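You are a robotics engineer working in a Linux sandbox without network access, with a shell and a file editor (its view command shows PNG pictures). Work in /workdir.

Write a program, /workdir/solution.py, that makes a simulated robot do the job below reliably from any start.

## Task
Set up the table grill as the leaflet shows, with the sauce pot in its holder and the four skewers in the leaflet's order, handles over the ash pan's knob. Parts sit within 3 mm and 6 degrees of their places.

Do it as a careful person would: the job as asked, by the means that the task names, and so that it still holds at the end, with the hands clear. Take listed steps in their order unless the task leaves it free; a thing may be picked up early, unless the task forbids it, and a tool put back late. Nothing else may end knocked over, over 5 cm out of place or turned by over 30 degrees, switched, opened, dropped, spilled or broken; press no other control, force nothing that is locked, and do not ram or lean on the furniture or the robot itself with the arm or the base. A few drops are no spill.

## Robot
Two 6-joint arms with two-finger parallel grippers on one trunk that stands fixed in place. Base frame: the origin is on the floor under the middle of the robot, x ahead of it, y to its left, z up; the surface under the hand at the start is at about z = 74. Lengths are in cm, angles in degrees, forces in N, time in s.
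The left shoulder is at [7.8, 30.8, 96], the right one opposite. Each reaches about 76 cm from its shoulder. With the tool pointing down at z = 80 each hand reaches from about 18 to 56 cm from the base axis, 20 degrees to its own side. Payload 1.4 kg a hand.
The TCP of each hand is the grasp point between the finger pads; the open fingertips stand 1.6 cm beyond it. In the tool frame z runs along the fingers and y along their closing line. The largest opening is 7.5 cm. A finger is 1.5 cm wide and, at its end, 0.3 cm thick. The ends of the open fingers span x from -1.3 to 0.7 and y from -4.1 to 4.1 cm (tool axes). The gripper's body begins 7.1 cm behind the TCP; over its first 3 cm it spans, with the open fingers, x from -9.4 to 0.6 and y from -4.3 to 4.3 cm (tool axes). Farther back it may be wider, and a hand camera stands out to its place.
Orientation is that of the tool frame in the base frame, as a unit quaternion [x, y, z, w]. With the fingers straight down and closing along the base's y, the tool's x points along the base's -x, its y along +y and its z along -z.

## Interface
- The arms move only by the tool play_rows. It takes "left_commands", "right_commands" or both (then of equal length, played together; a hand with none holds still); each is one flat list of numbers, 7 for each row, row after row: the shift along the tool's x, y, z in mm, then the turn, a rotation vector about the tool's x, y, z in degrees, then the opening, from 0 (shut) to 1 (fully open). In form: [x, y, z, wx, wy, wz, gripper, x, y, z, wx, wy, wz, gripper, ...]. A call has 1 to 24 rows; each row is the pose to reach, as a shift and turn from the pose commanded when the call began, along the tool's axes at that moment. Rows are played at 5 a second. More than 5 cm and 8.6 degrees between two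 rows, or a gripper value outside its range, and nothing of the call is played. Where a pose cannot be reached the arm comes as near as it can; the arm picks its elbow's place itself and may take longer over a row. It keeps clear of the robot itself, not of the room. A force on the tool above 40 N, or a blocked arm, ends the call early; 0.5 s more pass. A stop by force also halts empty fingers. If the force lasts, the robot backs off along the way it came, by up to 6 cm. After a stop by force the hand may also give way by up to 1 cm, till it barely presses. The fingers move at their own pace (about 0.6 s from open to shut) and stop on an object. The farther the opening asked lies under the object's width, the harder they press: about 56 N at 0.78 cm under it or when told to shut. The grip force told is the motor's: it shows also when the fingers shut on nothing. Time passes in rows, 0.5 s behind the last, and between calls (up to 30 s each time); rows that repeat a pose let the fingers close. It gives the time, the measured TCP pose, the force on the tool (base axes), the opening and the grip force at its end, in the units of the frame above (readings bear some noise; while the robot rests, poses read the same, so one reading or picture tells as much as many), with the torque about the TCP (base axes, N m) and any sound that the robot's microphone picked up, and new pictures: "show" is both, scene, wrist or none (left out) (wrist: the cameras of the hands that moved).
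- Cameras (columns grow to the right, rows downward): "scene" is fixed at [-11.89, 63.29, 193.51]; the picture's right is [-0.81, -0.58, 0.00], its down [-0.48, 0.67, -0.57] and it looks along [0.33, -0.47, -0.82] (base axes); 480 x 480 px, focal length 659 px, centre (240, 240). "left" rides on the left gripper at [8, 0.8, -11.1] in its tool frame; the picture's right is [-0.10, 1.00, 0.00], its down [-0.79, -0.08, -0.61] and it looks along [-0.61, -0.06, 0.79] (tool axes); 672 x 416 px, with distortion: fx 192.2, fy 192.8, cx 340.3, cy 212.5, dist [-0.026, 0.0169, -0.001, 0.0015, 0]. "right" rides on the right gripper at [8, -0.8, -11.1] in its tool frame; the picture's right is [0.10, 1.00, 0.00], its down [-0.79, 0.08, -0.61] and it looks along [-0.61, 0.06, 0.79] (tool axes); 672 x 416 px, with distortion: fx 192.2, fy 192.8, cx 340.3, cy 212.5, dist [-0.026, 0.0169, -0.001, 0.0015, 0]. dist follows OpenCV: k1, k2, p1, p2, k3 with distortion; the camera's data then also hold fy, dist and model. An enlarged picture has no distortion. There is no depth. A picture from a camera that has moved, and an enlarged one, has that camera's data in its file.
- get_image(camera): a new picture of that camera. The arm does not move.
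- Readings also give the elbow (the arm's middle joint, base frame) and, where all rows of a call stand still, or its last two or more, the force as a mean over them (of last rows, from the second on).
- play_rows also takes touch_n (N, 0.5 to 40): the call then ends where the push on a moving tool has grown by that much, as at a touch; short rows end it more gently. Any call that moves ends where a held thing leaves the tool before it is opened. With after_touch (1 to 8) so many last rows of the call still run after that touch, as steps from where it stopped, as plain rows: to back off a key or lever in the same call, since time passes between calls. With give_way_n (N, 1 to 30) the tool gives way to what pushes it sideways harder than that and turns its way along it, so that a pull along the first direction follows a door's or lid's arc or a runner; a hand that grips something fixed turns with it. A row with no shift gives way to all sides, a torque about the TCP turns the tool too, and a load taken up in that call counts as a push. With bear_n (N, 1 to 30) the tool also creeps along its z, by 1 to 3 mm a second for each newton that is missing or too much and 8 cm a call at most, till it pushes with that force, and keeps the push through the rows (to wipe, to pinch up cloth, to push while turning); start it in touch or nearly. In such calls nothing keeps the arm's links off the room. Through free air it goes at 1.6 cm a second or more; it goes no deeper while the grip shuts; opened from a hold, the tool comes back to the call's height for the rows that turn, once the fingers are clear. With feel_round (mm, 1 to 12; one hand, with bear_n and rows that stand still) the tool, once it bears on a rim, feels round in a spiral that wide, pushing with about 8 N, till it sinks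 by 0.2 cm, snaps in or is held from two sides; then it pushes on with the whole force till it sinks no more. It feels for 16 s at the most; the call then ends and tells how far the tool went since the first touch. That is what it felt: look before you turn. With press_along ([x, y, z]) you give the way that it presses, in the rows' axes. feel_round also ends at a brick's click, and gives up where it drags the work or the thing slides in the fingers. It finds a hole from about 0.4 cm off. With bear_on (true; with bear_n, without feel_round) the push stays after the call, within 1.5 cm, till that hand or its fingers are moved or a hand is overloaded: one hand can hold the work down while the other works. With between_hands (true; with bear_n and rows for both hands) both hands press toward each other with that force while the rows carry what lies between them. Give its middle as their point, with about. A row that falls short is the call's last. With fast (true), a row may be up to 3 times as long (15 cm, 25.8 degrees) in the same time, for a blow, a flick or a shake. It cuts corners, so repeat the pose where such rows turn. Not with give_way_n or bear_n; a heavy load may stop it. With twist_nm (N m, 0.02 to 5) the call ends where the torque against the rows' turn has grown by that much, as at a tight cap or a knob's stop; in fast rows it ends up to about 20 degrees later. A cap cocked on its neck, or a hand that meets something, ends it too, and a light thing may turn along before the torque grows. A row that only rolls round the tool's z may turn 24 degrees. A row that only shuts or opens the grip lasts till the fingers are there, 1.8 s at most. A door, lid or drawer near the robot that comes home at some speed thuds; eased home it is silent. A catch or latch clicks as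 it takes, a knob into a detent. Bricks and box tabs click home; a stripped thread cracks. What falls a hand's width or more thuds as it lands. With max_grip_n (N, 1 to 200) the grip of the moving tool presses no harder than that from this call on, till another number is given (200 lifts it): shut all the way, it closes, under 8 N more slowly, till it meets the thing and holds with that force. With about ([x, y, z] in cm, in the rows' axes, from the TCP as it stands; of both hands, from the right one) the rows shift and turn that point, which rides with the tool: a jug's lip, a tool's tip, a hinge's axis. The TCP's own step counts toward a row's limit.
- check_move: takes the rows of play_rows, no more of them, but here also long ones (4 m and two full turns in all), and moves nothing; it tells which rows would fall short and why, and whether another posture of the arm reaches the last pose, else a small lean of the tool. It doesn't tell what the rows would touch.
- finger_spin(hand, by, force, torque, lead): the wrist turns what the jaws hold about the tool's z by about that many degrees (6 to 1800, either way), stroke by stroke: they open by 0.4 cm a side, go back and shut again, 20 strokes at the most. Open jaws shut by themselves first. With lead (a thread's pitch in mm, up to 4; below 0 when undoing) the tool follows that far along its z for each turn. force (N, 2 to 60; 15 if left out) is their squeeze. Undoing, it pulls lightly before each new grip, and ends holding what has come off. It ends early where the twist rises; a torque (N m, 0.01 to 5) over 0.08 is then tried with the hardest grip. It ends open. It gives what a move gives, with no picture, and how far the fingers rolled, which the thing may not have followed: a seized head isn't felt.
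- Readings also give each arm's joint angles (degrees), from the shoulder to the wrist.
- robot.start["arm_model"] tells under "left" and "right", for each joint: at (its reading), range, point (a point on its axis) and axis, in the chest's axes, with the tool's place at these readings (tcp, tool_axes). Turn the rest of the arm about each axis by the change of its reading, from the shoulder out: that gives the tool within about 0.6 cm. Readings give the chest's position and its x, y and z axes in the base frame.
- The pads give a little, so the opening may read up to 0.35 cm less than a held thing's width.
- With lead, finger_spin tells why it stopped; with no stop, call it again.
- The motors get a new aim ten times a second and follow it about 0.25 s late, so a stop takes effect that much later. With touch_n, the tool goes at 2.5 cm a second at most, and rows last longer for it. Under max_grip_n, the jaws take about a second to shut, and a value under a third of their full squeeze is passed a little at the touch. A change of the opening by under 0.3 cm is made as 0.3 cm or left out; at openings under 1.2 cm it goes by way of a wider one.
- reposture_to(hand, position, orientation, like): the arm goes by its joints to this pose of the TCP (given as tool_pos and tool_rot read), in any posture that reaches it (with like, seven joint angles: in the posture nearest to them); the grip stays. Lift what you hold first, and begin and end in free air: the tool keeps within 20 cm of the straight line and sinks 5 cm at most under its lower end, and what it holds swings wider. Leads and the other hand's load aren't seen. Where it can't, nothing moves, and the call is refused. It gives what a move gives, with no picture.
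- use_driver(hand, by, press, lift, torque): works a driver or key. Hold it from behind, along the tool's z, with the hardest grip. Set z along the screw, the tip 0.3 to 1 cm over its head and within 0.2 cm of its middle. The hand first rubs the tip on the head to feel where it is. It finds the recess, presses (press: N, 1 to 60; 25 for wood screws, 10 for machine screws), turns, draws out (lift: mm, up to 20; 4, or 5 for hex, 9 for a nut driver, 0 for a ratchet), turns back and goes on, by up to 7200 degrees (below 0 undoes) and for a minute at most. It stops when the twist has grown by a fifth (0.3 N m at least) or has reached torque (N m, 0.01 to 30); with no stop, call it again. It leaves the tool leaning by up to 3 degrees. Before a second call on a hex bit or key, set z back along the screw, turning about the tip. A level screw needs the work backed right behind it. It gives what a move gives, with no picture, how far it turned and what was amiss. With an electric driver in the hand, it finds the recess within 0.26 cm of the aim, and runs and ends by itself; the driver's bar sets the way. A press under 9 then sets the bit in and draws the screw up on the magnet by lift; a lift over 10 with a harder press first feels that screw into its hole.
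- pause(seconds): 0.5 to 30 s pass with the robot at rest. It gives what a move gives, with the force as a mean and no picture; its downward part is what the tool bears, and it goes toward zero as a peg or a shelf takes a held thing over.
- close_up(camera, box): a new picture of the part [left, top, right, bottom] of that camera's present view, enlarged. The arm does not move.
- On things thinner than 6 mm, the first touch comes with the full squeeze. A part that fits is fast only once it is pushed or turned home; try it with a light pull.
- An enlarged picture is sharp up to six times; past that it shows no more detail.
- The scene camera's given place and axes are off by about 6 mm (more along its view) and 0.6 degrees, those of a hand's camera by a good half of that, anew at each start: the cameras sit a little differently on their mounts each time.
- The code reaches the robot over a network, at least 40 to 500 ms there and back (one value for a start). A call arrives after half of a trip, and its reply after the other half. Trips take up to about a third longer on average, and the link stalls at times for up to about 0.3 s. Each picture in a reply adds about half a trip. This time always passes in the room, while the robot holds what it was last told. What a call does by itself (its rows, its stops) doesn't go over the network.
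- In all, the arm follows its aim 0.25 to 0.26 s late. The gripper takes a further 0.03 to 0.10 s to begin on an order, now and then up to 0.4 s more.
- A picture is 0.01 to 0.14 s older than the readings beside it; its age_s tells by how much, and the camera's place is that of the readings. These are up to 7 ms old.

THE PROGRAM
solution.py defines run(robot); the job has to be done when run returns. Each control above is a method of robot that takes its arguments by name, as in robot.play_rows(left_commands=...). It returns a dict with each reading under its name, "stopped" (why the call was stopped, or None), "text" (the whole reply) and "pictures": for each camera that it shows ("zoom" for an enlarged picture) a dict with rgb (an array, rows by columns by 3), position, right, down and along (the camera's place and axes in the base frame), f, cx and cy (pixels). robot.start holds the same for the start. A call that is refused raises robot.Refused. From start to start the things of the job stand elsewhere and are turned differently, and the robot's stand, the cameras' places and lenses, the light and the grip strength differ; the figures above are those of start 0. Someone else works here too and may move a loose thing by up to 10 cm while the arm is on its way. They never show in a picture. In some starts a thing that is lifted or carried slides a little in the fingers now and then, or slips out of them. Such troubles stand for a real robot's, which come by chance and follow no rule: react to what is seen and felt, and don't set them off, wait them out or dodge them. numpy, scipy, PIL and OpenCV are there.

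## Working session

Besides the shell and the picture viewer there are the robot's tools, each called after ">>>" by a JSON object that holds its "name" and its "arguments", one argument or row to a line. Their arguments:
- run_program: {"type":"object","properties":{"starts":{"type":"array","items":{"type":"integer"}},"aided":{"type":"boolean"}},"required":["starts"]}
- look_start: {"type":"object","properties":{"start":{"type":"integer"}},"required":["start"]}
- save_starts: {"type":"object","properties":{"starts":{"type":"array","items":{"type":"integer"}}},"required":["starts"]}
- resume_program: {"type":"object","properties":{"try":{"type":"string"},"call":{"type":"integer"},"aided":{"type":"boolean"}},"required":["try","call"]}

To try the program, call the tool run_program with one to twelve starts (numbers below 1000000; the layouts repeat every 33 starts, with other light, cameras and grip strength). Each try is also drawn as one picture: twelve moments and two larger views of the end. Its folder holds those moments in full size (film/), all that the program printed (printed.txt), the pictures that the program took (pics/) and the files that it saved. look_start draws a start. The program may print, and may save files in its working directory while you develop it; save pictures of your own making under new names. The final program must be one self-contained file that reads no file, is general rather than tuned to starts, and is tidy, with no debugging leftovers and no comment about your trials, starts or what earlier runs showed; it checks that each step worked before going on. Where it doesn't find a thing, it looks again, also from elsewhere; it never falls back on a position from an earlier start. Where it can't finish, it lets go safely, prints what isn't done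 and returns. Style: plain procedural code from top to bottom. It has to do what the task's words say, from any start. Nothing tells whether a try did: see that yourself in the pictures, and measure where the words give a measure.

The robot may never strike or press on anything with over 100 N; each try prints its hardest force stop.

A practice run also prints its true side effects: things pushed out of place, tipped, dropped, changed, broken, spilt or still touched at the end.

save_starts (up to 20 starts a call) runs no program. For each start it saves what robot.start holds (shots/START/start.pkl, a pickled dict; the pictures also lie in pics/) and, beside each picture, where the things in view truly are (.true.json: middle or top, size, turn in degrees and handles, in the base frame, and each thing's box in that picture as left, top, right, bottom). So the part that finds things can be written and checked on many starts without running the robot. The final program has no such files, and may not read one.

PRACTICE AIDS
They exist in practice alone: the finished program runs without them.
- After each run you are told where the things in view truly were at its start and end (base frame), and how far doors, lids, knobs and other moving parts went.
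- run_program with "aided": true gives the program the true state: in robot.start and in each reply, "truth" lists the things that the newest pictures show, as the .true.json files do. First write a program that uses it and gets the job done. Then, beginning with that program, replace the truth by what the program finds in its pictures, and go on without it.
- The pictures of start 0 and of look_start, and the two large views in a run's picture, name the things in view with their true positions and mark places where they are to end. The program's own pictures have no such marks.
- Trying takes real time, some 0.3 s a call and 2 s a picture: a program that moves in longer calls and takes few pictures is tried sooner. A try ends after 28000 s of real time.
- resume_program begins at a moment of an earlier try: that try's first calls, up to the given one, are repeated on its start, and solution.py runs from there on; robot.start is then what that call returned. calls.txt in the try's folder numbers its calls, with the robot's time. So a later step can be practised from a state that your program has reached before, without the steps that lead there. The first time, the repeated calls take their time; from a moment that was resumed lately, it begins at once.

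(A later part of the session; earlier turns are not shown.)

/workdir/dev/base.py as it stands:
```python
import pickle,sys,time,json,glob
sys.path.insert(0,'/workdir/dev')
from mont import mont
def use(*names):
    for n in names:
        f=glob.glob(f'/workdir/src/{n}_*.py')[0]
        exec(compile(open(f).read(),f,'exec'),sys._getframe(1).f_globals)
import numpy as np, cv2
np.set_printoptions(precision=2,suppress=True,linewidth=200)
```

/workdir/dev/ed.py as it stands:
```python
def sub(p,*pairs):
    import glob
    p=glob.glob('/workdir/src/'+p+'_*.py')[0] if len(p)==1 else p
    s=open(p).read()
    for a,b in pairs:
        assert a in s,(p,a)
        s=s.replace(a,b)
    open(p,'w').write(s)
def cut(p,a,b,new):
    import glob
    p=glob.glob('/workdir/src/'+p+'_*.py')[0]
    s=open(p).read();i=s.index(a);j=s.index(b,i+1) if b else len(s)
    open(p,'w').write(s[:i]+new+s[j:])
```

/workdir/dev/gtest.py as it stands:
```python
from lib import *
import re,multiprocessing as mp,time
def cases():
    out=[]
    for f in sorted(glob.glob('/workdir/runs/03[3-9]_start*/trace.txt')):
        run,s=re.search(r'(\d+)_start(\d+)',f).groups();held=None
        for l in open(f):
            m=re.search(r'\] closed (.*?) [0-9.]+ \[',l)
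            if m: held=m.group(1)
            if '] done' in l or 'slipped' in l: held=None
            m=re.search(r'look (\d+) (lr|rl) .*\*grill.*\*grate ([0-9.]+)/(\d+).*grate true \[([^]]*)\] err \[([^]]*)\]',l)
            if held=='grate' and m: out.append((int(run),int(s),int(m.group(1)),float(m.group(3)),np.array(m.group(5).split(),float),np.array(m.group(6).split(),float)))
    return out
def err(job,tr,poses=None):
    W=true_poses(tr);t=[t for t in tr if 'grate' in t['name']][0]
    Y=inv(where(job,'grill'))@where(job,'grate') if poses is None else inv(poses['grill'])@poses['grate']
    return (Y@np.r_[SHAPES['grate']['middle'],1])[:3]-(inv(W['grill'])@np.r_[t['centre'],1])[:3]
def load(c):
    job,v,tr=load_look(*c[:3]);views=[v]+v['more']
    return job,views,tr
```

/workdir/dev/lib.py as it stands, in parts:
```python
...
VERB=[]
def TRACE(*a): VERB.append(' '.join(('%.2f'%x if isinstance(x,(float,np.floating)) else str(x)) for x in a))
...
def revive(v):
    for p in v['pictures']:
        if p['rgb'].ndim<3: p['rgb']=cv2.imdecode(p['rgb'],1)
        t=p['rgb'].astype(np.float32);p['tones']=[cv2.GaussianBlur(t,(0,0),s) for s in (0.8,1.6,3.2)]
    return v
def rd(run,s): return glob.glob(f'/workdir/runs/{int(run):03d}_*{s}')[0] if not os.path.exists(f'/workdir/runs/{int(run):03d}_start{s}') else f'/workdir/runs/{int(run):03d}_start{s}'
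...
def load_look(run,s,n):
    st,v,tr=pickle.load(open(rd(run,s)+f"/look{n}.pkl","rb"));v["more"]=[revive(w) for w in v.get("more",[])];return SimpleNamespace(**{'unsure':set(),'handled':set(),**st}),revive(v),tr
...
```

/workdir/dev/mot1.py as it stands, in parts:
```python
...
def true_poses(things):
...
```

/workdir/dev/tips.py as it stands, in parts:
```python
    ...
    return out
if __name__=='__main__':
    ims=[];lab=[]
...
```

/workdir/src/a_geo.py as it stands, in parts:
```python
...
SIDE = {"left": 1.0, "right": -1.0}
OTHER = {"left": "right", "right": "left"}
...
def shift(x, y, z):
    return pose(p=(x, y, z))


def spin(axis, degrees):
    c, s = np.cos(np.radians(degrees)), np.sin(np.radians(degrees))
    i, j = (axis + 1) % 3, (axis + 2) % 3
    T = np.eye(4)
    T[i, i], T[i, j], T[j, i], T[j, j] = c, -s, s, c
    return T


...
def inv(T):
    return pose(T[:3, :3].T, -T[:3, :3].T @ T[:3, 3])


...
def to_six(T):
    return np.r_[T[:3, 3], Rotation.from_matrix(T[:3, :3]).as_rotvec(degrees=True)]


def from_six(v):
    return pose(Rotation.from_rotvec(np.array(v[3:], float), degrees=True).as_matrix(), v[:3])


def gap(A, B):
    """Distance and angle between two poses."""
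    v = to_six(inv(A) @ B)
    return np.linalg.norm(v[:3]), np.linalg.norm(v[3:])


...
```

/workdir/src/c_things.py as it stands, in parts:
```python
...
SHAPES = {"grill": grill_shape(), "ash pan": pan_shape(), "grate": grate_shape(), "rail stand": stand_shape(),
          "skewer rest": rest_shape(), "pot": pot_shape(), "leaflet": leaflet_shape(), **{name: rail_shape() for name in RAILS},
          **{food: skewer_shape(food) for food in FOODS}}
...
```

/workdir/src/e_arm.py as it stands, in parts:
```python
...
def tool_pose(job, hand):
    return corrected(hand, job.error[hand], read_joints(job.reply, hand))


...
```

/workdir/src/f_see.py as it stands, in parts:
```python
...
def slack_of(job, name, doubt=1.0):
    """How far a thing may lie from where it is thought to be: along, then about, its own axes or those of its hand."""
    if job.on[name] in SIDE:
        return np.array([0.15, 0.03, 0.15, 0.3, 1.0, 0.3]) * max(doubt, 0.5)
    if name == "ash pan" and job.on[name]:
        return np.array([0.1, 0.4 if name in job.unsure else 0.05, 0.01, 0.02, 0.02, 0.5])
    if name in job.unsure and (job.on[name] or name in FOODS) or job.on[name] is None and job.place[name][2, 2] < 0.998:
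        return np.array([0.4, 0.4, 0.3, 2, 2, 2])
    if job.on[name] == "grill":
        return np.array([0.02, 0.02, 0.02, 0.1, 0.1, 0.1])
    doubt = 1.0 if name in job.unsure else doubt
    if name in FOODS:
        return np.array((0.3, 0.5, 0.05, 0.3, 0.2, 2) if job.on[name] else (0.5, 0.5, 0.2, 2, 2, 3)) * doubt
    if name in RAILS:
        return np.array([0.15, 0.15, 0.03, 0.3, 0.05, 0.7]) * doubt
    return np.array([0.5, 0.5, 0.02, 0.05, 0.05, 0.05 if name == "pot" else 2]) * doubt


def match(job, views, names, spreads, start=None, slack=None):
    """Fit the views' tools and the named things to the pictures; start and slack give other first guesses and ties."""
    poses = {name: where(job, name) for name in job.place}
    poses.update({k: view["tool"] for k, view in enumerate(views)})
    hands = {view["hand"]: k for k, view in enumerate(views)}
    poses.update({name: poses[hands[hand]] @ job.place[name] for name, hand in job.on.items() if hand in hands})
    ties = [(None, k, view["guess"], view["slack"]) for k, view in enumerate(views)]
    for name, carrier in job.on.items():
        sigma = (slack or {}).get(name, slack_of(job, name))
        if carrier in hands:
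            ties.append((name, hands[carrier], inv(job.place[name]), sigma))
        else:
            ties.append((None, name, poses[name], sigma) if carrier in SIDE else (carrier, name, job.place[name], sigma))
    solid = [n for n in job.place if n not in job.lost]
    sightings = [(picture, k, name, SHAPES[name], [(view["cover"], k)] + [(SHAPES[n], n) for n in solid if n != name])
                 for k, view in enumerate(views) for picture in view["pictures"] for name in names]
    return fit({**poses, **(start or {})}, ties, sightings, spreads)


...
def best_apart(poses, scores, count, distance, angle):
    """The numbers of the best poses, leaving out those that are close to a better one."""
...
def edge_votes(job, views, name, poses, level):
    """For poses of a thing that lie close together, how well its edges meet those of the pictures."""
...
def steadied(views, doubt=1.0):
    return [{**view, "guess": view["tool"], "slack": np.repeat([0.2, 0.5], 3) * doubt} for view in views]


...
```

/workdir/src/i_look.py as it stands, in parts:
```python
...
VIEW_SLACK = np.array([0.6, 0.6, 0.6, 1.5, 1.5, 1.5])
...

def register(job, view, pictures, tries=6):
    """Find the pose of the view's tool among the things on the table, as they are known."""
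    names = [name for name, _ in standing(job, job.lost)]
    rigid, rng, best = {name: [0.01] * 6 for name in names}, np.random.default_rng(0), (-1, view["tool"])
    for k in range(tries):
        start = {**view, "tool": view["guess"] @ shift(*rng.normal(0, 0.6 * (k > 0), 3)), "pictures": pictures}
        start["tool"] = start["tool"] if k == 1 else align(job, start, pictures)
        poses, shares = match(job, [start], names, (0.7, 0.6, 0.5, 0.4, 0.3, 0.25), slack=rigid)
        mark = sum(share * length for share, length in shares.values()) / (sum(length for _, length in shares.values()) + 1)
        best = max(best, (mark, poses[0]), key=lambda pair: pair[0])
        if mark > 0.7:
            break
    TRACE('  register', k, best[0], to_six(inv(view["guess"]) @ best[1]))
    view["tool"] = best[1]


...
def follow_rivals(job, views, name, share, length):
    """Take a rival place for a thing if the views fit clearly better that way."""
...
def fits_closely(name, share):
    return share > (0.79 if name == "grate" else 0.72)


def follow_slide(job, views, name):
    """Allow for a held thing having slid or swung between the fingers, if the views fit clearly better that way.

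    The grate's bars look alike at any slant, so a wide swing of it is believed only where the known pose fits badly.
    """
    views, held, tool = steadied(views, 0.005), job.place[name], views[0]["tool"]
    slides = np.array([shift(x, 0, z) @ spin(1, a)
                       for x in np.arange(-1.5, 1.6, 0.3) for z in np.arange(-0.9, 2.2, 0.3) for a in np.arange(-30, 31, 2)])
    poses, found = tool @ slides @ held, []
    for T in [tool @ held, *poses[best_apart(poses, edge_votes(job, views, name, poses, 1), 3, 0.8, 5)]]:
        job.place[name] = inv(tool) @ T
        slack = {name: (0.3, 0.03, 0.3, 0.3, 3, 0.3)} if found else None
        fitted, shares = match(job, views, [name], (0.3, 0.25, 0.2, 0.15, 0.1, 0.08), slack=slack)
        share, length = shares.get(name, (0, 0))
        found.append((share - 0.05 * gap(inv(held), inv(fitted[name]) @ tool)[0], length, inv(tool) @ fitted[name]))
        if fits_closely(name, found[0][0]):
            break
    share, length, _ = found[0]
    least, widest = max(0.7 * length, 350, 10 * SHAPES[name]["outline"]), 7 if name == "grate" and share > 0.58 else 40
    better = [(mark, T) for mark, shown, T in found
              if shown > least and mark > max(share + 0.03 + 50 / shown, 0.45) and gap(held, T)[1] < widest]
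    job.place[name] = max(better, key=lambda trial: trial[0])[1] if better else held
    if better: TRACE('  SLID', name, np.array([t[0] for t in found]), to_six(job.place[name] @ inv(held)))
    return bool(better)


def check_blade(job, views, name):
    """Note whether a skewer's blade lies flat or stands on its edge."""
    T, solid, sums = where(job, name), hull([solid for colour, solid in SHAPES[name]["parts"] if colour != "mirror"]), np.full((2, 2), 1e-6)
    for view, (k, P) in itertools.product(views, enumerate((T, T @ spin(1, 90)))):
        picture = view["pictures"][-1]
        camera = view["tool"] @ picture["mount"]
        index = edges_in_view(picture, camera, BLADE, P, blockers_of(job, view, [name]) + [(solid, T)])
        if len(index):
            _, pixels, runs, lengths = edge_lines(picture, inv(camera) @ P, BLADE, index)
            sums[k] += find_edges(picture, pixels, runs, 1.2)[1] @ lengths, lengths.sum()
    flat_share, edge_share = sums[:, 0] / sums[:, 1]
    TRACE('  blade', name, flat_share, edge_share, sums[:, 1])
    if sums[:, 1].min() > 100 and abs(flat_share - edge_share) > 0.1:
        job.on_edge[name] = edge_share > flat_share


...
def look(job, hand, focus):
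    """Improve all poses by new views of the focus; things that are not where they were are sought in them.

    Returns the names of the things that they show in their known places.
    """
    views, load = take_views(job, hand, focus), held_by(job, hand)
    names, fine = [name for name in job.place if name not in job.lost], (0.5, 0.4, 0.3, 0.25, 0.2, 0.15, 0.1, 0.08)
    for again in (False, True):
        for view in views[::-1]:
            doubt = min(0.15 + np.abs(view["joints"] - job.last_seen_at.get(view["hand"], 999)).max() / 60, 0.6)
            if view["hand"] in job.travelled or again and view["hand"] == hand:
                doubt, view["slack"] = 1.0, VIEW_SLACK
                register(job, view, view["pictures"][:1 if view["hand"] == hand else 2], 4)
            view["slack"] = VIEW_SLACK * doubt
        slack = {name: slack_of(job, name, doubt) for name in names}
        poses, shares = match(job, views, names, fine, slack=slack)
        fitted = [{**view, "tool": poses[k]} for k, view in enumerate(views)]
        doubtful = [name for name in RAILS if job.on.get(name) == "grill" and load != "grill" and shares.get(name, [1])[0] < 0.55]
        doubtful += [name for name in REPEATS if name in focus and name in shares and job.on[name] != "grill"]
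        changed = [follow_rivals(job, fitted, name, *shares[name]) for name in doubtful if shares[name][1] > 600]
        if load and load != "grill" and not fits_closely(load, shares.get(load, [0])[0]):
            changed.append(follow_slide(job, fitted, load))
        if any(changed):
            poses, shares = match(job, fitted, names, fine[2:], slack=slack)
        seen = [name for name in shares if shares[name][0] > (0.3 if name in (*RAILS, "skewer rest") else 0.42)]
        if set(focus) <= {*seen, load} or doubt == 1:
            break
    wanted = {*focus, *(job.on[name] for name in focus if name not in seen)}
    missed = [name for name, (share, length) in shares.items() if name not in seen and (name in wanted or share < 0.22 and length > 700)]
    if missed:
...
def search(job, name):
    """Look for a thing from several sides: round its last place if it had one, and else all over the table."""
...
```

View /workdir/view/a.png

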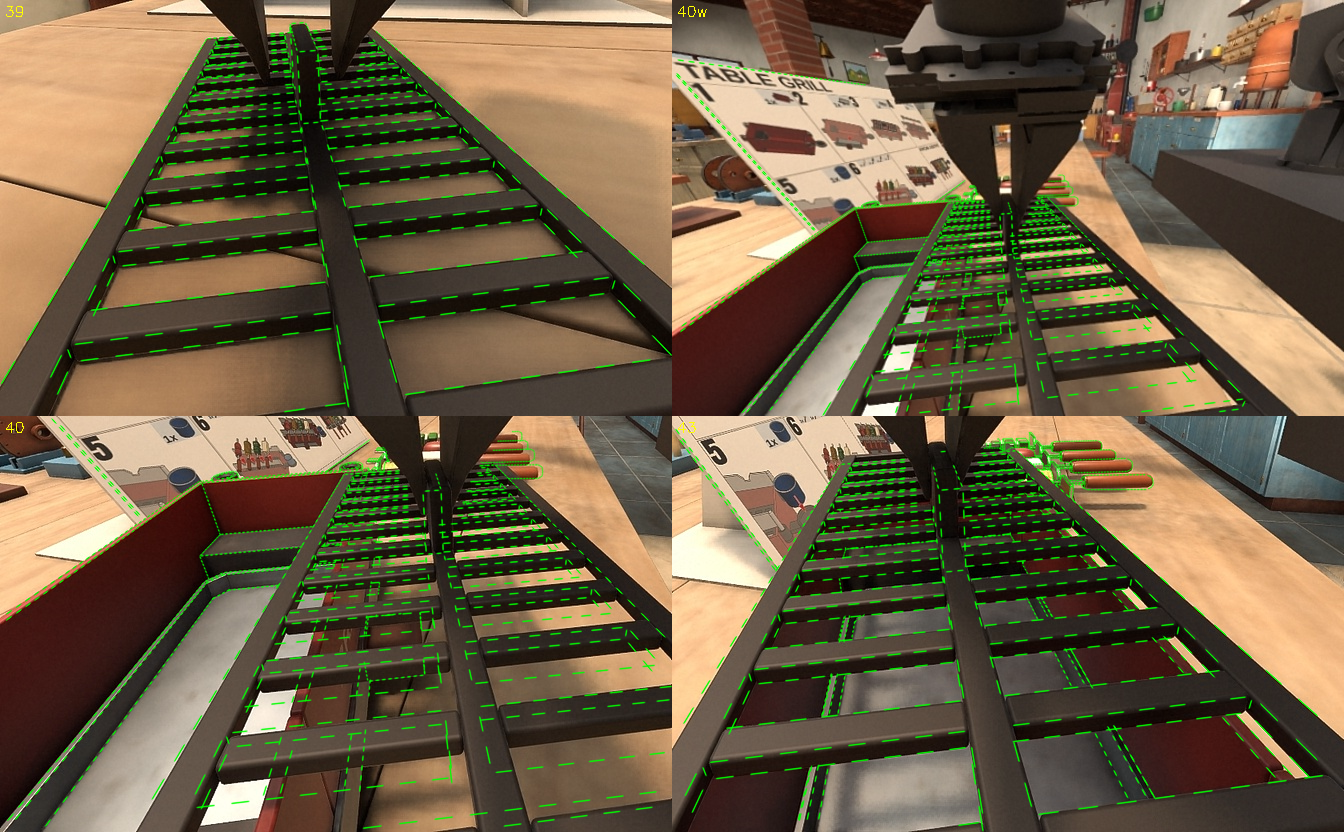

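```bash
cd /workdir; cat > /tmp/g8.py <<'E'
from gtest import *
for c in [(37,231,40),(37,232,32),(35,122,42),(37,239,40),(35,133,31),(37,250,33),(37,248,36),(34,122,38),(33,152,38)]:
    job,views,tr=load(c);name='grate'
    views, tool = steadied(views, 0.005), views[0]["tool"]
    held=inv(job.grasp[views[0]['hand']]['pose'])
    print(c,'saved',to_six(job.place[name]@inv(held)),err(job,tr),'grate in tool',held[:3,0],held[:3,3])
    for lab,slides,level in (('now',[shift(x, 0, z) @ spin(1, a) for x in np.arange(-1.5, 1.6, 0.3) for z in np.arange(-0.9, 2.2, 0.3) for a in np.arange(-30, 31, 2)],1),
        ('fine',[shift(x, 0, z) @ spin(1, a) for x in np.arange(-1.2, 1.25, 0.12) for z in np.arange(-0.72, 1.3, 0.12) for a in np.arange(-7, 7.1, 1)],1)):
        slides=np.array(slides);poses = tool @ slides @ held
        job.place[name]=held;vs=views[:1]
        votes=edge_votes(job, vs, name, poses, level)
        for k in best_apart(poses,votes,3,0.5,4):
            job.place[name]=inv(tool)@poses[k]
            fitted, shares = match(job, vs, [name], (0.2, 0.15, 0.1, 0.08), slack={name: (0.3, 0.01, 0.3, 0.1, 3, 0.1)})
            print(' ',lab,'%.2f'%votes[k],to_six(slides[k])[[0,2,4]],'->',to_six(inv(tool)@fitted[name]@inv(held)),'%.2f'%shares[name][0],err(job,tr,fitted))
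E
dev/py /tmp/g8.py
```

```text
(37, 231, 40) saved [-0.33  0.24  1.   -0.22 -0.32  0.77] [ 1.38  0.29 -0.54] grate in tool [-0.82  0.    0.57] [1.38 0.   1.97]
  now 0.81 [ 0.   0.3 -2. ] -> [ 0.15  0.    0.1   0.03 -0.58  0.04] 0.82 [0.52 0.03 0.  ]
  now 0.73 [-1.2  0.9  0. ] -> [-1.33 -0.    1.11  0.03 -0.47  0.03] 0.82 [ 2.3   0.05 -0.14]
  now 0.71 [ 0.3 -0.3  0. ] -> [ 0.16  0.    0.09  0.04 -0.47  0.03] 0.84 [0.51 0.03 0.01]
  fine 0.92 [ 0.12  0.12 -1.  ] -> [ 0.15  0.    0.09  0.04 -0.49  0.04] 0.85 [0.51 0.03 0.01]
  fine 0.86 [-1.2   1.08  1.  ] -> [-1.23 -0.    1.09 -0.    1.09  0.03] 0.69 [ 2.19  0.05 -0.17]
  fine 0.70 [-0.6   0.48 -1.  ] -> [-0.68  0.    0.59  0.01 -0.6   0.02] 0.48 [ 1.48  0.04 -0.02]
(37, 232, 32) saved [ 0.02 -0.01 -0.01  0.12 -2.29  0.19] [ 0.16 -0.25  0.33] grate in tool [-0.72  0.    0.69] [1.67 0.   1.73]
  now 0.97 [-0.9  0.9 -2. ] -> [-0.84  0.    0.85 -0.03 -1.89  0.03] 0.84 [ 1.37 -0.22  0.18]
  now 0.75 [ 0.   1.5 22. ] -> [ 0.06 -0.    1.42  0.   21.85 -0.  ] 0.49 [ 0.69 -0.23 -0.74]
  now 0.74 [ 1.5  1.5 28. ] -> [ 1.56 -0.    1.36  0.01 27.92 -0.  ] 0.48 [-0.61 -0.25 -1.56]
  fine 0.95 [ 0.48 -0.36 -2.  ] -> [ 0.5   0.   -0.36 -0.03 -1.88  0.02] 0.87 [-0.43 -0.25  0.31]
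  fine 0.92 [-0.84  0.84 -2.  ] -> [-0.84  0.    0.84 -0.03 -1.89  0.03] 0.84 [ 1.36 -0.22  0.18]
  fine 0.76 [-0.   -0.12 -3.  ] -> [-0.01 -0.   -0.04 -0.02 -3.14  0.03] 0.55 [ 0.18 -0.24  0.36]
(35, 122, 42) saved [ 0.19  0.35  0.49 -0.26 -1.51  0.09] [-0.34  0.42 -0.18] grate in tool [ 0.82 -0.   -0.57] [1.38 0.   1.97]
  now 0.86 [ 0. -0.  0.] -> [-0.01 -0.    0.09 -0.02 -1.04 -0.02] 0.74 [-0.41  0.07  0.26]
  now 0.80 [-1.5  1.2  0. ] -> [-1.49  0.    1.12 -0.   -0.57 -0.02] 0.72 [1.38 0.05 0.25]
  now 0.76 [ 1.5 -0.9  0. ] -> [ 1.49  0.   -0.9  -0.   -0.73 -0.01] 0.76 [-2.21  0.09  0.23]
  fine 0.93 [-0.    0.12 -1.  ] -> [-0.02  0.    0.12 -0.02 -1.18  0.01] 0.80 [-0.38  0.07  0.24]
  fine 0.76 [-1.2  0.6  2. ] -> [-1.24  0.    0.69 -0.01  1.58  0.01] 0.48 [0.91 0.06 0.46]
  fine 0.67 [ 0.48 -0.12  0.  ] -> [ 0.47  0.   -0.18 -0.01 -0.43  0.01] 0.52 [-0.97  0.07  0.21]
(37, 239, 40) saved [ 0.46  0.41  0.29 -0.3  -0.3  -0.63] [-0.36  0.49 -0.19] grate in tool [-0.82  0.    0.57] [1.38 0.   1.97]
  now 0.83 [-1.2  0.9  0. ] -> [-1.32 -0.    1.09  0.07 -0.72 -0.11] 0.81 [1.56 0.05 0.17]
  now 0.76 [ 0. -0. -6.] -> [-0.02 -0.    0.04  0.02 -5.49 -0.04] 0.54 [-0.03  0.07  0.3 ]
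  now 0.75 [-1.5  1.5 -2. ] -> [-1.32 -0.    1.1   0.07 -0.79 -0.11] 0.81 [1.57 0.05 0.16]
  fine 0.96 [ 0.12  0.12 -1.  ] -> [ 0.17 -0.    0.08  0.07 -0.73 -0.12] 0.83 [-0.24  0.07  0.15]
  fine 0.79 [-1.2   0.96  0.  ] -> [-1.32 -0.    1.09  0.07 -0.71 -0.11] 0.81 [1.56 0.05 0.17]
  fine 0.74 [-0.    0.24 -5.  ] -> [ 0.01 -0.    0.23  0.01 -4.28 -0.02] 0.56 [0.03 0.07 0.12]
(35, 133, 31) saved [ 0.06  0.45  0.32 -0.79 -0.93 -0.27] [ 0.1   0.33 -0.36] grate in tool [-0.82  0.    0.57] [1.38 0.   1.97]
  now 0.78 [ 0.  -0.6  0. ] -> [-0.13  0.01 -0.16 -0.02 -1.13  0.11] 0.82 [ 0.04 -0.13  0.15]
  now 0.73 [-1.5  0.6  0. ] -> [-1.63  0.    0.85 -0.02 -1.14  0.12] 0.83 [ 1.84 -0.1  -0.  ]
  now 0.71 [-0.3 -0.  -6. ] -> [-0.28  0.   -0.03 -0.   -5.23  0.05] 0.58 [ 0.3  -0.13  0.1 ]
  fine 0.96 [-0.12 -0.12 -1.  ] -> [-0.13  0.01 -0.14 -0.01 -1.23  0.13] 0.85 [ 0.06 -0.13  0.13]
  fine 0.74 [ 0.36 -0.48  0.  ] -> [ 0.34  0.01 -0.43 -0.01 -0.62  0.07] 0.59 [-0.51 -0.14  0.15]
  fine 0.73 [-0.36  0.36 -4.  ] -> [-0.23  0.    0.09 -0.03 -3.06  0.1 ] 0.65 [ 0.28 -0.13 -0.03]
(37, 250, 33) saved [ 0.24 -0.04  0.07 -0.4  -0.39  0.12] [-0.47 -0.2   0.24] grate in tool [ 0.82 -0.   -0.57] [1.38 0.   1.97]
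  now 0.83 [-1.2  1.2  0. ] -> [-1.25  0.    1.1  -0.05 -0.34  0.03] 0.77 [ 1.34 -0.15  0.12]
  now 0.83 [ 0.3 -0.   0. ] -> [ 0.23  0.    0.08 -0.05 -0.45  0.04] 0.83 [-0.46 -0.16  0.23]
  now 0.74 [ 0.   2.1 30. ] -> [ 0.12 -0.    2.01 -0.02 30.9   0.03] 0.61 [ 0.23 -0.18 -1.21]
  fine 0.91 [-1.2   0.96  0.  ] -> [-1.25  0.    1.1  -0.06 -0.47  0.03] 0.81 [ 1.34 -0.15  0.13]
  fine 0.90 [0.24 0.12 0.  ] -> [ 0.23  0.    0.08 -0.05 -0.45  0.03] 0.83 [-0.46 -0.16  0.23]
  fine 0.81 [-0.72  0.72  0.  ] -> [-0.77  0.    0.84 -0.02  0.13  0.02] 0.55 [ 0.78 -0.16  0.1 ]
(37, 248, 36) saved [-1.47 -0.03  1.22  0.03 -1.79 -0.09] [ 1.84 -0.03  0.  ] grate in tool [ 0.91 -0.   -0.41] [0.98 0.   2.19]
  now 0.91 [-1.5  1.2 -2. ] -> [-1.47 -0.01  1.2   0.06 -1.65 -0.08] 0.83 [ 1.83 -0.    0.02]
  now 0.75 [0.3 0.3 2. ] -> [ 0.23  0.    0.44  0.01  0.7  -0.03] 0.65 [-0.06  0.01  0.18]
  now 0.74 [ 0.3  0.3 -2. ] -> [ 0.2  -0.01  0.51  0.05 -1.67 -0.09] 0.84 [0.02 0.   0.11]
  fine 0.90 [ 0.24  0.36 -2.  ] -> [ 0.2  -0.01  0.52  0.06 -1.67 -0.09] 0.84 [0.03 0.   0.11]
  fine 0.84 [ 0.12  0.84 -3.  ] -> [ 0.2  -0.01  0.53  0.06 -1.71 -0.08] 0.83 [0.03 0.   0.1 ]
  fine 0.76 [0.24 0.6  2.  ] -> [ 0.24  0.    0.57  0.    1.53 -0.03] 0.62 [-0.03  0.01  0.05]
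(34, 122, 38) saved [-0.07  0.01  0.05 -0.34 -1.19 -0.02] [ 0.48 -0.02  0.02] grate in tool [ 0.72 -0.   -0.69] [1.67 0.   1.73]
  now 0.81 [ 0.6  2.1 24. ] -> [ 0.73 -0.    2.08 -0.02 24.78  0.04] 0.64 [ 0.78 -0.02 -1.95]
  now 0.74 [ 0.   0.9 10. ] -> [-0.03 -0.    1.01  0.   10.01  0.  ] 0.47 [ 0.9  -0.03 -0.72]
  now 0.73 [ 0. -0.  0.] -> [-0.05  0.    0.01 -0.04 -1.1   0.06] 0.82 [ 0.44 -0.03  0.05]
  fine 0.85 [-0.   -0.12 -1.  ] -> [-0.05  0.    0.01 -0.04 -1.1   0.05] 0.83 [ 0.44 -0.03  0.05]
  fine 0.76 [-0.84  0.84  0.  ] -> [-0.87  0.    0.86 -0.02 -0.26  0.02] 0.50 [ 1.6  -0.03 -0.11]
  fine 0.68 [-0.6   0.36  1.  ] -> [-0.63  0.    0.44 -0.01  0.93 -0.  ] 0.43 [ 1.14 -0.03  0.08]
(33, 152, 38) saved [-0.03 -1.83 -0.04  0.45 -2.46  0.54] [1.93 0.09 0.14] grate in tool [-0.  1.  0.] [1.67 0.   1.73]
  now 0.00 [ -1.5  -0.9 -30. ] -> [ -1.44  -0.    -0.93  -0.   -28.33   0.  ] 0.17 [0.1  0.89 1.83]
  now 0.00 [ -1.5  -0.9 -24. ] -> [ -1.38  -0.    -0.94  -0.   -24.79   0.01] 0.17 [0.1  0.8  1.78]
  now 0.00 [ -1.5  -0.9 -18. ] -> [ -1.36  -0.    -0.85  -0.   -18.57   0.  ] 0.15 [0.1  0.76 1.67]
  fine 0.02 [-1.2  -0.72  3.  ] -> [-1.23  0.   -0.75  0.    3.   -0.  ] 0.97 [0.1  0.42 1.47]
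  fine 0.02 [-1.2  -0.72 -4.  ] -> [-1.23  0.   -0.76 -0.   -4.03 -0.  ] 0.86 [0.1  0.51 1.48]
  fine 0.01 [ 1.08 -0.72  6.  ] -> [ 0.9   0.   -0.71 -0.    6.8   0.  ] 0.19 [ 0.11 -1.18  0.02]
```

```bash
cd /workdir; rm -rf dev/src_bak11; cp -r src dev/src_bak11; cat > dev/greplay.py <<'E'
# replays the looks with a held grate, from each look's guess
import lib
from lib import *
from gtest import err
import re,multiprocessing as mp,time
def sequences():
    out=[]
    for f in sorted(glob.glob('/workdir/runs/03[3-9]_start*/trace.txt')):
        run,s=map(int,re.search(r'(\d+)_start(\d+)',f).groups());seq=None;regs=0
        if (run,s)==(36,218): continue
        for l in open(f):
            m=re.search(r'\] closed (.*?) [0-9.]+ \[([^]]*)\]',l)
            if m and m.group(1)=='grate': seq=[];out.append((run,s,np.array(m.group(2).split(),float),seq))
            if '] done' in l or 'slipped' in l or 'TROUBLE' in l: seq=None
            if '  register' in l: regs+=1
            m=re.search(r'look (\d+) (\w+) ',l)
            if m:
                if seq is not None and len(m.group(2))==2 and 'grate true' in l and len(seq)<7: seq.append((int(m.group(1)),regs))
                regs=0
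    return [o for o in out if len(o[3])>1]
def replay(o):
    run,s,off,seq=o;res=[];place=None
    for n,regs in seq:
        job,v,tr=load_look(run,s,n);views=[v]+v['more'];hand=v['hand']
        if job.on['grate']!=hand: break
        before=pickle.load(open(rd(run,s)+f"/look{n-1}.pkl","rb"))[0]
        if place is None:
            place=dict(before['place']);place['grate']=from_six(off*[1,0,1,0,1,0])@inv(job.grasp[hand]['pose']);error,doubt=before['error'],before['doubt']
        job.place,job.error,job.doubt,job.last_seen_at=place,error,doubt,before['last_seen_at']
        job.on={**job.on,**{k:x for k,x in before['on'].items() if k!='grate'}};job.lost=set()
        job.travelled={views[1]['hand']} if len(views[1]['pictures'])>1 else set()
        if regs>len(job.travelled): job.travelled.add(hand)
        for w in views: w['tool']=w['guess']=tool_pose(job,w['hand']);w['slack']=VIEW_SLACK
        lib.take_views=lambda *a:views
        lib.seek=lambda *a:None
        t=time.time();del VERB[:]
        e0=err(job,tr)
        lib.look(job,hand,['grill','grate'])
        W=true_poses(tr);c=(inv(W['grill'])@np.r_[[t for t in tr if 'grate' in t['name']][0]['centre'],1])[:3]
        res.append((run,s,n,c,e0,err(job,tr),to_six(job.place['grate']@job.grasp[hand]['pose']),time.time()-t,[x for x in VERB if 'register' not in x]))
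        place,error,doubt=job.place,job.error,job.doubt
    return res
def report(R,show=True):
    over=[r for q in R for r in q if abs(r[3][1])<3];high=[r for r in over if r[3][2]>10];e=np.array([r[5] for r in high])
    print('looks above the rim',len(high),'|x|>0.3:',(np.abs(e[:,0])>0.3).sum(),'>0.9:',(np.abs(e[:,0])>0.9).sum(),'|y|>0.25:',(np.abs(e[:,1])>0.25).sum(),'|z|>0.35',(np.abs(e[:,2])>0.35).sum(),'median',np.median(np.abs(e),0),'time %.1f'%np.mean([r[7] for r in over]))
    low=[r for r in over if r[3][2]<=10];e=np.array([r[5] for r in low])
    print('looks inside',len(low),'|x|>0.2:',(np.abs(e[:,0])>0.2).sum(),'|y|>0.2:',(np.abs(e[:,1])>0.2).sum(),'median',np.median(np.abs(e),0))
    bad=[q for q in R if any(abs(r[3][1])<3 and (abs(r[5][0])>0.3 or abs(r[5][1])>0.25) for r in q)]
    print('sequences',len(R),'bad',len(bad))
    for q in bad*show: print(q[0][:3],' '.join('%.2f/%.2f'%tuple(r[5][:2]) for r in q),q[-1][6])
if __name__=='__main__':
    S=sequences()
    with mp.Pool(2) as p: R=p.map(replay,S,1)
    pickle.dump(R,open('/tmp/greplay_%s.pkl'%sys.argv[1],'wb'));report(R)
E
time timeout 575 dev/py greplay.py v0
```

```text
looks above the rim 166 |x|>0.3: 18 >0.9: 2 |y|>0.25: 5 |z|>0.35 0 median [0.05 0.05 0.08] time 1.0
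looks inside 154 |x|>0.2: 18 |y|>0.2: 3 median [0.05 0.05 0.08]
sequences 65 bad 11
(33, 121, 34) 0.58/0.06 0.39/0.10 0.33/0.08 0.36/0.09 0.25/0.01 0.19/-0.08 0.18/0.01 [ 0.46  0.    0.4  -0.31 -2.74  0.08]
(33, 130, 45) -0.24/0.02 -0.34/-0.00 -0.20/-0.01 -0.30/-0.01 [-0.01 -0.    0.12 -0.33 -0.12 -0.1 ]
(33, 130, 61) 0.11/0.01 0.35/0.05 0.08/-0.00 0.04/0.05 0.09/0.03 0.11/0.06 0.09/0.01 [ 0.    0.04 -0.3   0.23  1.26  0.03]
(34, 116, 32) 0.24/-0.13 -0.46/-0.03 -0.54/-0.08 -0.44/0.02 -0.56/0.06 [ 0.02  0.05 -0.    0.5  -1.39  0.06]
(34, 122, 38) 0.49/0.00 0.32/0.09 0.45/0.01 0.66/-0.12 2.78/0.11 2.64/0.11 0.95/0.10 [-0.04  0.02  0.04 -0.25 -2.27 -0.09]
(36, 220, 37) -2.06/0.03 0.43/0.03 0.48/0.01 0.02/-0.09 0.17/-0.07 0.01/0.05 [ 0.95 -0.03 -0.66 -0.67 -1.56 -0.18]
(36, 225, 39) 0.03/0.07 -0.04/-0.03 0.56/0.18 0.60/0.04 0.51/-0.06 0.54/0.07 0.63/0.09 [-0.2   0.01 -0.01 -0.27 -1.38 -0.37]
(36, 226, 49) -0.05/0.01 -0.02/-0.08 -0.02/-0.09 -0.06/-0.09 0.02/0.21 0.01/0.28 [-0.03  0.01  0.15  0.36 -5.54 -0.7 ]
(36, 227, 35) -0.11/0.09 -0.05/0.09 -0.03/0.12 0.01/0.11 -0.06/0.06 0.14/0.28 -0.06/0.18 [-0.    0.08 -0.1  -0.34 13.38 -0.64]
(37, 231, 40) 1.38/0.25 -0.23/0.30 -0.14/0.17 -0.21/0.33 -0.21/0.29 -0.24/0.31 -0.30/0.36 [ 0.85  0.21  0.21 -0.35 -0.62  0.17]
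(37, 250, 33) -0.47/-0.20 -0.61/0.04 -0.58/-0.03 -0.56/-0.04 -0.52/-0.00 -0.56/0.01 -0.53/-0.11 [ 0.25 -0.08  0.06 -0.21 -0.74  0.2 ]
real	3m53.539s
user	7m31.011s
sys	0m2.082s
```

```bash
cd /workdir; cat > /tmp/e.py <<'E'
from ed import *
cut('i','def follow_slide','def check_blade','''def slides(xs, zs, swings):
    """Ways in which a thing can move between the fingers."""
    return np.array([shift(x, 0, z) @ spin(1, a) for x in xs for z in zs for a in swings])


SMALL_SLIDES = slides(np.arange(-1.2, 1.25, 0.12), np.arange(-0.72, 1.3, 0.12), range(-7, 8))
WIDE_SLIDES = slides(np.arange(-1.5, 1.6, 0.3), np.arange(-0.9, 2.2, 0.3), range(-30, 31, 2))


def follow_grate(job, view):
    """Fit the held grate to its own hand's view. Its bars repeat, so of poses that fit alike the nearest is taken."""
    views, held, tool, found = steadied([view], 0.005), job.place["grate"], view["tool"], []
    poses = tool @ SMALL_SLIDES @ held
    for T in [tool @ held, *poses[best_apart(poses, edge_votes(job, views, "grate", poses, 1), 3, 0.5, 4)]]:
        job.place["grate"] = inv(tool) @ T
        fitted, shares = match(job, views, ["grate"], (0.15, 0.12, 0.1, 0.08), slack={"grate": (0.3, 0.005, 0.3, 0.1, 3, 0.1)})
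        T = inv(tool) @ fitted["grate"]
        found.append((shares.get("grate", [0])[0] - 0.06 * gap(inv(held), inv(T))[0], T))
    mark, T = max(found, key=lambda trial: trial[0])
    job.place["grate"] = T if mark > 0.55 else held
    if gap(held, T)[0] > 0.3 or mark < 0.7: TRACE('  GRATE', np.array([t[0] for t in found]), to_six(T @ inv(held)))


def follow_slide(job, views, name):
    """Allow for a held thing having slid or swung between the fingers, if the views fit clearly better that way.

    The grate's bars look alike at any slant, so a wide swing of it is believed only where the known pose fits badly.
    """
    views, held, tool = steadied(views, 0.005), job.place[name], views[0]["tool"]
    poses, found = tool @ WIDE_SLIDES @ held, []
    for T in [tool @ held, *poses[best_apart(poses, edge_votes(job, views, name, poses, 1), 3, 0.8, 5)]]:
        job.place[name] = inv(tool) @ T
        slack = {name: (0.3, 0.03, 0.3, 0.3, 3, 0.3)} if found else None
        fitted, shares = match(job, views, [name], (0.3, 0.25, 0.2, 0.15, 0.1, 0.08), slack=slack)
        share, length = shares.get(name, (0, 0))
        found.append((share - 0.05 * gap(inv(held), inv(fitted[name]) @ tool)[0], length, inv(tool) @ fitted[name]))
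        if fits_closely(name, found[0][0]):
            break
    share, length, _ = found[0]
    least = max(0.7 * length, 350, 10 * SHAPES[name]["outline"])
    better = [(mark, T) for mark, shown, T in found if shown > least and mark > max(share + 0.03 + 50 / shown, 0.45)]
    job.place[name] = max(better, key=lambda trial: trial[0])[1] if better else held
    if better: TRACE('  SLID', name, np.array([t[0] for t in found]), to_six(job.place[name] @ inv(held)))
    return bool(better)


''')
sub('i',('''return share > (0.79 if name == "grate" else 0.72)''','''return share > (0.58 if name == "grate" else 0.72)'''),
('''    for again in (False, True):
        for view in views[::-1]:''','''    if load == "grate":
        follow_grate(job, views[0])
    for again in (False, True):
        for view in views[::-1]:'''),
('''and job.on[name] != "grill"]
        changed''','''and job.on[name] != "grill" and (name, load) != ("grate", name)]
        changed'''))
sub('f',('''    if job.on[name] in SIDE:
        return np.array([0.15, 0.03''','''    if job.on[name] in SIDE and name == "grate":
        return np.array([0.005, 0.005, 0.005, 0.05, 0.05, 0.05])
    if job.on[name] in SIDE:
        return np.array([0.15, 0.03'''))
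E
dev/py /tmp/e.py; time timeout 575 dev/py greplay.py v1
```

```text
looks above the rim 166 |x|>0.3: 29 >0.9: 2 |y|>0.25: 0 |z|>0.35 2 median [0.05 0.04 0.09] time 0.7
looks inside 154 |x|>0.2: 17 |y|>0.2: 11 median [0.04 0.05 0.08]
sequences 65 bad 16
(33, 111, 47) 0.67/0.22 0.60/0.01 0.82/-0.01 0.71/-0.02 0.76/-0.01 0.75/0.01 0.81/-0.04 [-0.04  0.    0.04  0.07 -2.14 -0.15]
(33, 120, 44) -0.07/0.00 0.04/-0.02 0.05/-0.02 0.03/-0.06 -0.01/0.02 0.05/0.26 [-0.8   0.   -0.52 -0.11  1.63 -0.06]
(33, 121, 34) 0.36/0.11 0.26/0.10 0.26/0.11 0.35/0.10 0.50/0.14 0.42/0.09 0.58/0.16 [ 0.47  0.01  0.39 -0.17 -2.63  0.09]
(33, 130, 45) -0.22/0.02 -0.32/0.00 -0.24/-0.01 -0.29/-0.00 [-0.01  0.    0.14 -0.11  0.   -0.03]
(33, 130, 61) 0.04/0.03 0.41/0.03 0.56/-0.03 0.70/-0.01 0.69/0.03 0.47/0.03 0.47/-0.02 [ 0.01  0.01 -0.27 -0.09  0.79 -0.07]
(33, 152, 35) 0.11/0.05 0.11/0.02 0.14/-0.01 0.17/0.48 0.06/0.44 0.13/0.08 0.07/0.05 [ 0.02  0.04 -0.08  0.37 -2.45  0.26]
(33, 160, 36) 0.10/-0.01 0.05/0.02 0.05/-0.00 0.02/0.04 -0.09/-0.49 -0.14/-0.47 [-1.26 -0.   -0.76  0.31 -0.49 -0.01]
(34, 110, 50) -2.07/-0.10 -1.83/-0.07 -1.81/0.02 -1.79/-0.01 -0.05/0.01 [-1.8   0.01  1.17 -0.25 -0.08 -0.1 ]
(34, 122, 38) 0.50/0.07 0.42/0.08 0.50/0.08 0.66/-0.09 0.93/0.07 0.74/0.07 0.86/0.11 [-0.03  0.    0.02 -0.15 -2.24  0.02]
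(35, 122, 39) 0.61/0.18 0.83/0.10 0.78/-0.00 0.78/-0.05 0.75/0.02 0.63/-0.02 0.68/-0.03 [ 0.27  0.    0.41 -0.09 -0.64 -0.11]
(35, 131, 47) -0.18/0.23 0.02/-0.05 0.07/-0.06 0.07/-0.04 0.23/0.38 0.08/0.35 [-1.    0.01 -0.68  0.94  0.13 -1.  ]
(35, 138, 39) 0.39/0.20 0.40/0.20 0.28/0.11 -0.02/0.03 -0.03/-0.00 -0.10/-0.02 -0.09/-0.05 [-0.13  0.01 -0.2   0.19 -0.44  0.17]
(36, 212, 45) -0.02/-0.02 -0.07/-0.00 -0.01/0.07 -0.04/0.47 0.04/0.58 [-1.47 -0.   -0.66  0.08 -0.9  -0.21]
(36, 226, 49) -0.12/0.30 -0.10/0.08 -0.04/-0.08 -0.07/-0.09 0.04/0.42 0.04/0.66 [-1.35 -0.01 -0.58  0.35  3.78 -0.59]
(36, 227, 35) -0.09/0.06 -0.05/0.03 -0.02/0.05 0.01/0.04 -1.87/0.00 -1.52/0.04 -0.03/0.05 [-0.11 -0.01 -0.22 -0.27 12.42 -0.06]
(37, 231, 40) 0.71/0.02 0.56/0.13 0.50/0.13 0.39/0.24 0.46/0.17 0.48/0.09 0.45/0.17 [ 0.15  0.    0.1   0.19 -0.48  0.15]
real	2m56.127s
user	5m36.734s
sys	0m1.406s
```

```bash
cd /workdir; cat > /tmp/e.py <<'E'
from ed import *
sub('f',('''for picture in view["pictures"] for name in names]
    return fit''','''for picture in view["pictures"] for name in names
                 if (name, job.on[name]) != ("grate", OTHER[view["hand"]])]
    return fit'''))
E
dev/py /tmp/e.py; time timeout 575 dev/py greplay.py v3
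```

```text
looks above the rim 166 |x|>0.3: 15 >0.9: 2 |y|>0.25: 0 |z|>0.35 1 median [0.09 0.04 0.07] time 0.6
looks inside 154 |x|>0.2: 24 |y|>0.2: 15 median [0.08 0.05 0.08]
sequences 65 bad 17
(33, 120, 44) 0.01/-0.11 0.03/-0.01 0.05/-0.03 0.07/-0.10 0.03/0.03 0.06/0.25 [-0.8  -0.   -0.52 -0.11  1.63 -0.05]
(33, 130, 45) -0.24/0.01 -0.32/-0.00 -0.20/-0.01 -0.29/-0.01 [-0.03  0.    0.17 -0.09 -0.04 -0.04]
(33, 130, 61) 0.21/0.00 0.30/0.03 0.04/-0.03 -0.03/-0.00 0.01/0.03 0.04/0.03 0.03/-0.01 [ 0.01  0.01 -0.27 -0.08  0.77 -0.05]
(33, 141, 32) 0.17/0.06 0.19/-0.03 0.31/-0.06 0.26/-0.04 0.32/0.00 0.10/0.08 [ 0.01  0.   -0.07 -0.1  -1.56 -0.03]
(33, 152, 35) 0.19/0.09 0.16/-0.00 0.22/-0.04 0.22/0.32 0.11/0.09 0.19/0.04 0.11/0.03 [ 0.02  0.01 -0.08  0.08 -2.45  0.22]
(33, 160, 36) 0.08/0.01 0.00/0.04 0.07/0.00 0.04/0.04 -0.08/-0.50 -0.13/-0.47 [-1.26 -0.   -0.76  0.28 -0.49 -0.02]
(34, 109, 38) 0.03/0.01 0.05/0.02 0.04/0.07 -0.08/0.15 -0.13/0.20 -0.05/0.27 [ 0.21  0.   -0.03 -0.07 -2.97 -0.  ]
(34, 110, 50) -2.18/-0.00 -1.86/-0.04 -1.88/0.05 -1.92/0.08 -1.90/0.03 [-0.34  0.01  0.17 -0.23 -0.1  -0.11]
(34, 122, 38) 0.10/-0.13 0.10/-0.06 0.04/-0.02 0.15/-0.00 0.34/0.26 0.14/0.14 0.16/0.12 [-0.03 -0.    0.02 -0.1  -2.22  0.04]
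(35, 131, 47) -0.05/0.30 0.10/-0.14 0.15/-0.05 0.16/-0.04 0.16/0.39 0.10/0.34 [-1.   -0.01 -0.68  0.81  0.09 -0.99]
(35, 132, 33) 0.12/0.15 0.34/0.07 0.41/0.04 0.29/0.08 0.25/0.00 0.24/0.05 0.23/0.11 [-0.21 -0.01 -0.12  0.14 -0.5  -0.24]
(36, 212, 45) 0.01/-0.07 -0.08/-0.00 -0.01/0.07 -0.05/0.47 0.03/0.57 [-1.47 -0.   -0.66  0.09 -0.9  -0.2 ]
(36, 219, 34) -0.21/-0.05 0.32/-0.03 0.47/0.06 0.52/0.00 0.39/0.08 1.67/0.08 0.83/0.03 [-0.11  0.01  1.02 -0.06 19.95  0.07]
(36, 220, 37) 0.04/-0.02 0.40/-0.07 0.41/-0.02 0.49/0.00 0.36/-0.08 0.37/0.03 [ 0.94 -0.   -0.65 -0.3  -1.58 -0.08]
(36, 226, 49) -0.05/0.32 -0.06/0.10 -0.02/-0.08 -0.02/-0.09 0.05/0.42 0.00/0.66 [-1.35 -0.01 -0.58  0.34  3.78 -0.59]
(36, 229, 38) 0.06/-0.00 0.45/0.05 0.21/0.02 0.20/0.10 0.09/-0.03 0.02/-0.10 -0.06/0.03 [-0.05 -0.   -0.05 -0.13 -0.9  -0.05]
(37, 231, 40) 0.64/-0.09 0.37/0.01 0.34/0.02 0.25/0.06 0.28/-0.00 0.17/0.03 0.19/0.04 [ 0.15  0.    0.1   0.22 -0.46  0.16]
real	2m37.070s
user	5m6.807s
sys	0m1.565s
```

```bash
cd /workdir; cat > /tmp/e.py <<'E'
from ed import *
sub('f',('''if (name, job.on[name]) != ("grate", OTHER[view["hand"]])]''','''if name != view.get("unfit")]'''),
('''    if job.on[name] in SIDE and name == "grate":
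        return np.array([0.005, 0.005, 0.005, 0.05, 0.05, 0.05])''','''    if job.on[name] in SIDE and name == "grate" and FL['B']:
        return np.array([[0.005, 0.005, 0.005, 0.05, 0.05, 0.05],[0.04, 0.003, 0.04, 0.05, 0.4, 0.05],[0.1, 0.003, 0.1, 0.1, 0.7, 0.1]][FL['B']-1])'''))
sub('i',('''    if load == "grate":
        follow_grate(job, views[0])''','''    if load == "grate" and (FL['A']==1 or FL['A']==2 and hand in job.travelled):
        follow_grate(job, views[0])
    for view in views[1:]:
        view["unfit"] = load if load == "grate" and FL['C'] else None'''),
('''fitted = [{**view, "tool": poses[k]} for k, view in enumerate(views)]''','''fitted = [{**view, "tool": poses[k]} for k, view in enumerate(views)]
        both = [{**view, "unfit": None} for view in fitted]'''),
(''' and (name, load) != ("grate", name)]''',''' and (FL['D'] or (name, load) != ("grate", name))]'''),
('follow_rivals(job, fitted, name','follow_rivals(job, both, name'),
('follow_slide(job, fitted, load)','follow_slide(job, both, load)'))
sub('/workdir/dev/greplay.py',("if __name__=='__main__':\n","if __name__=='__main__':\n    lib.FL=dict(zip('ABCD',map(int,sys.argv[1])))\n"))
E
dev/py /tmp/e.py; (for v in 2201 2211 2301 2311 0311; do echo == $v; dev/py greplay.py $v; done > /tmp/gr.txt 2>&1); grep -E "==|looks|sequences" /tmp/gr.txt
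```

```text
Still running in the background as job /tmp/bash_jobs.1000/063995cd4063 (pid 15667).
```

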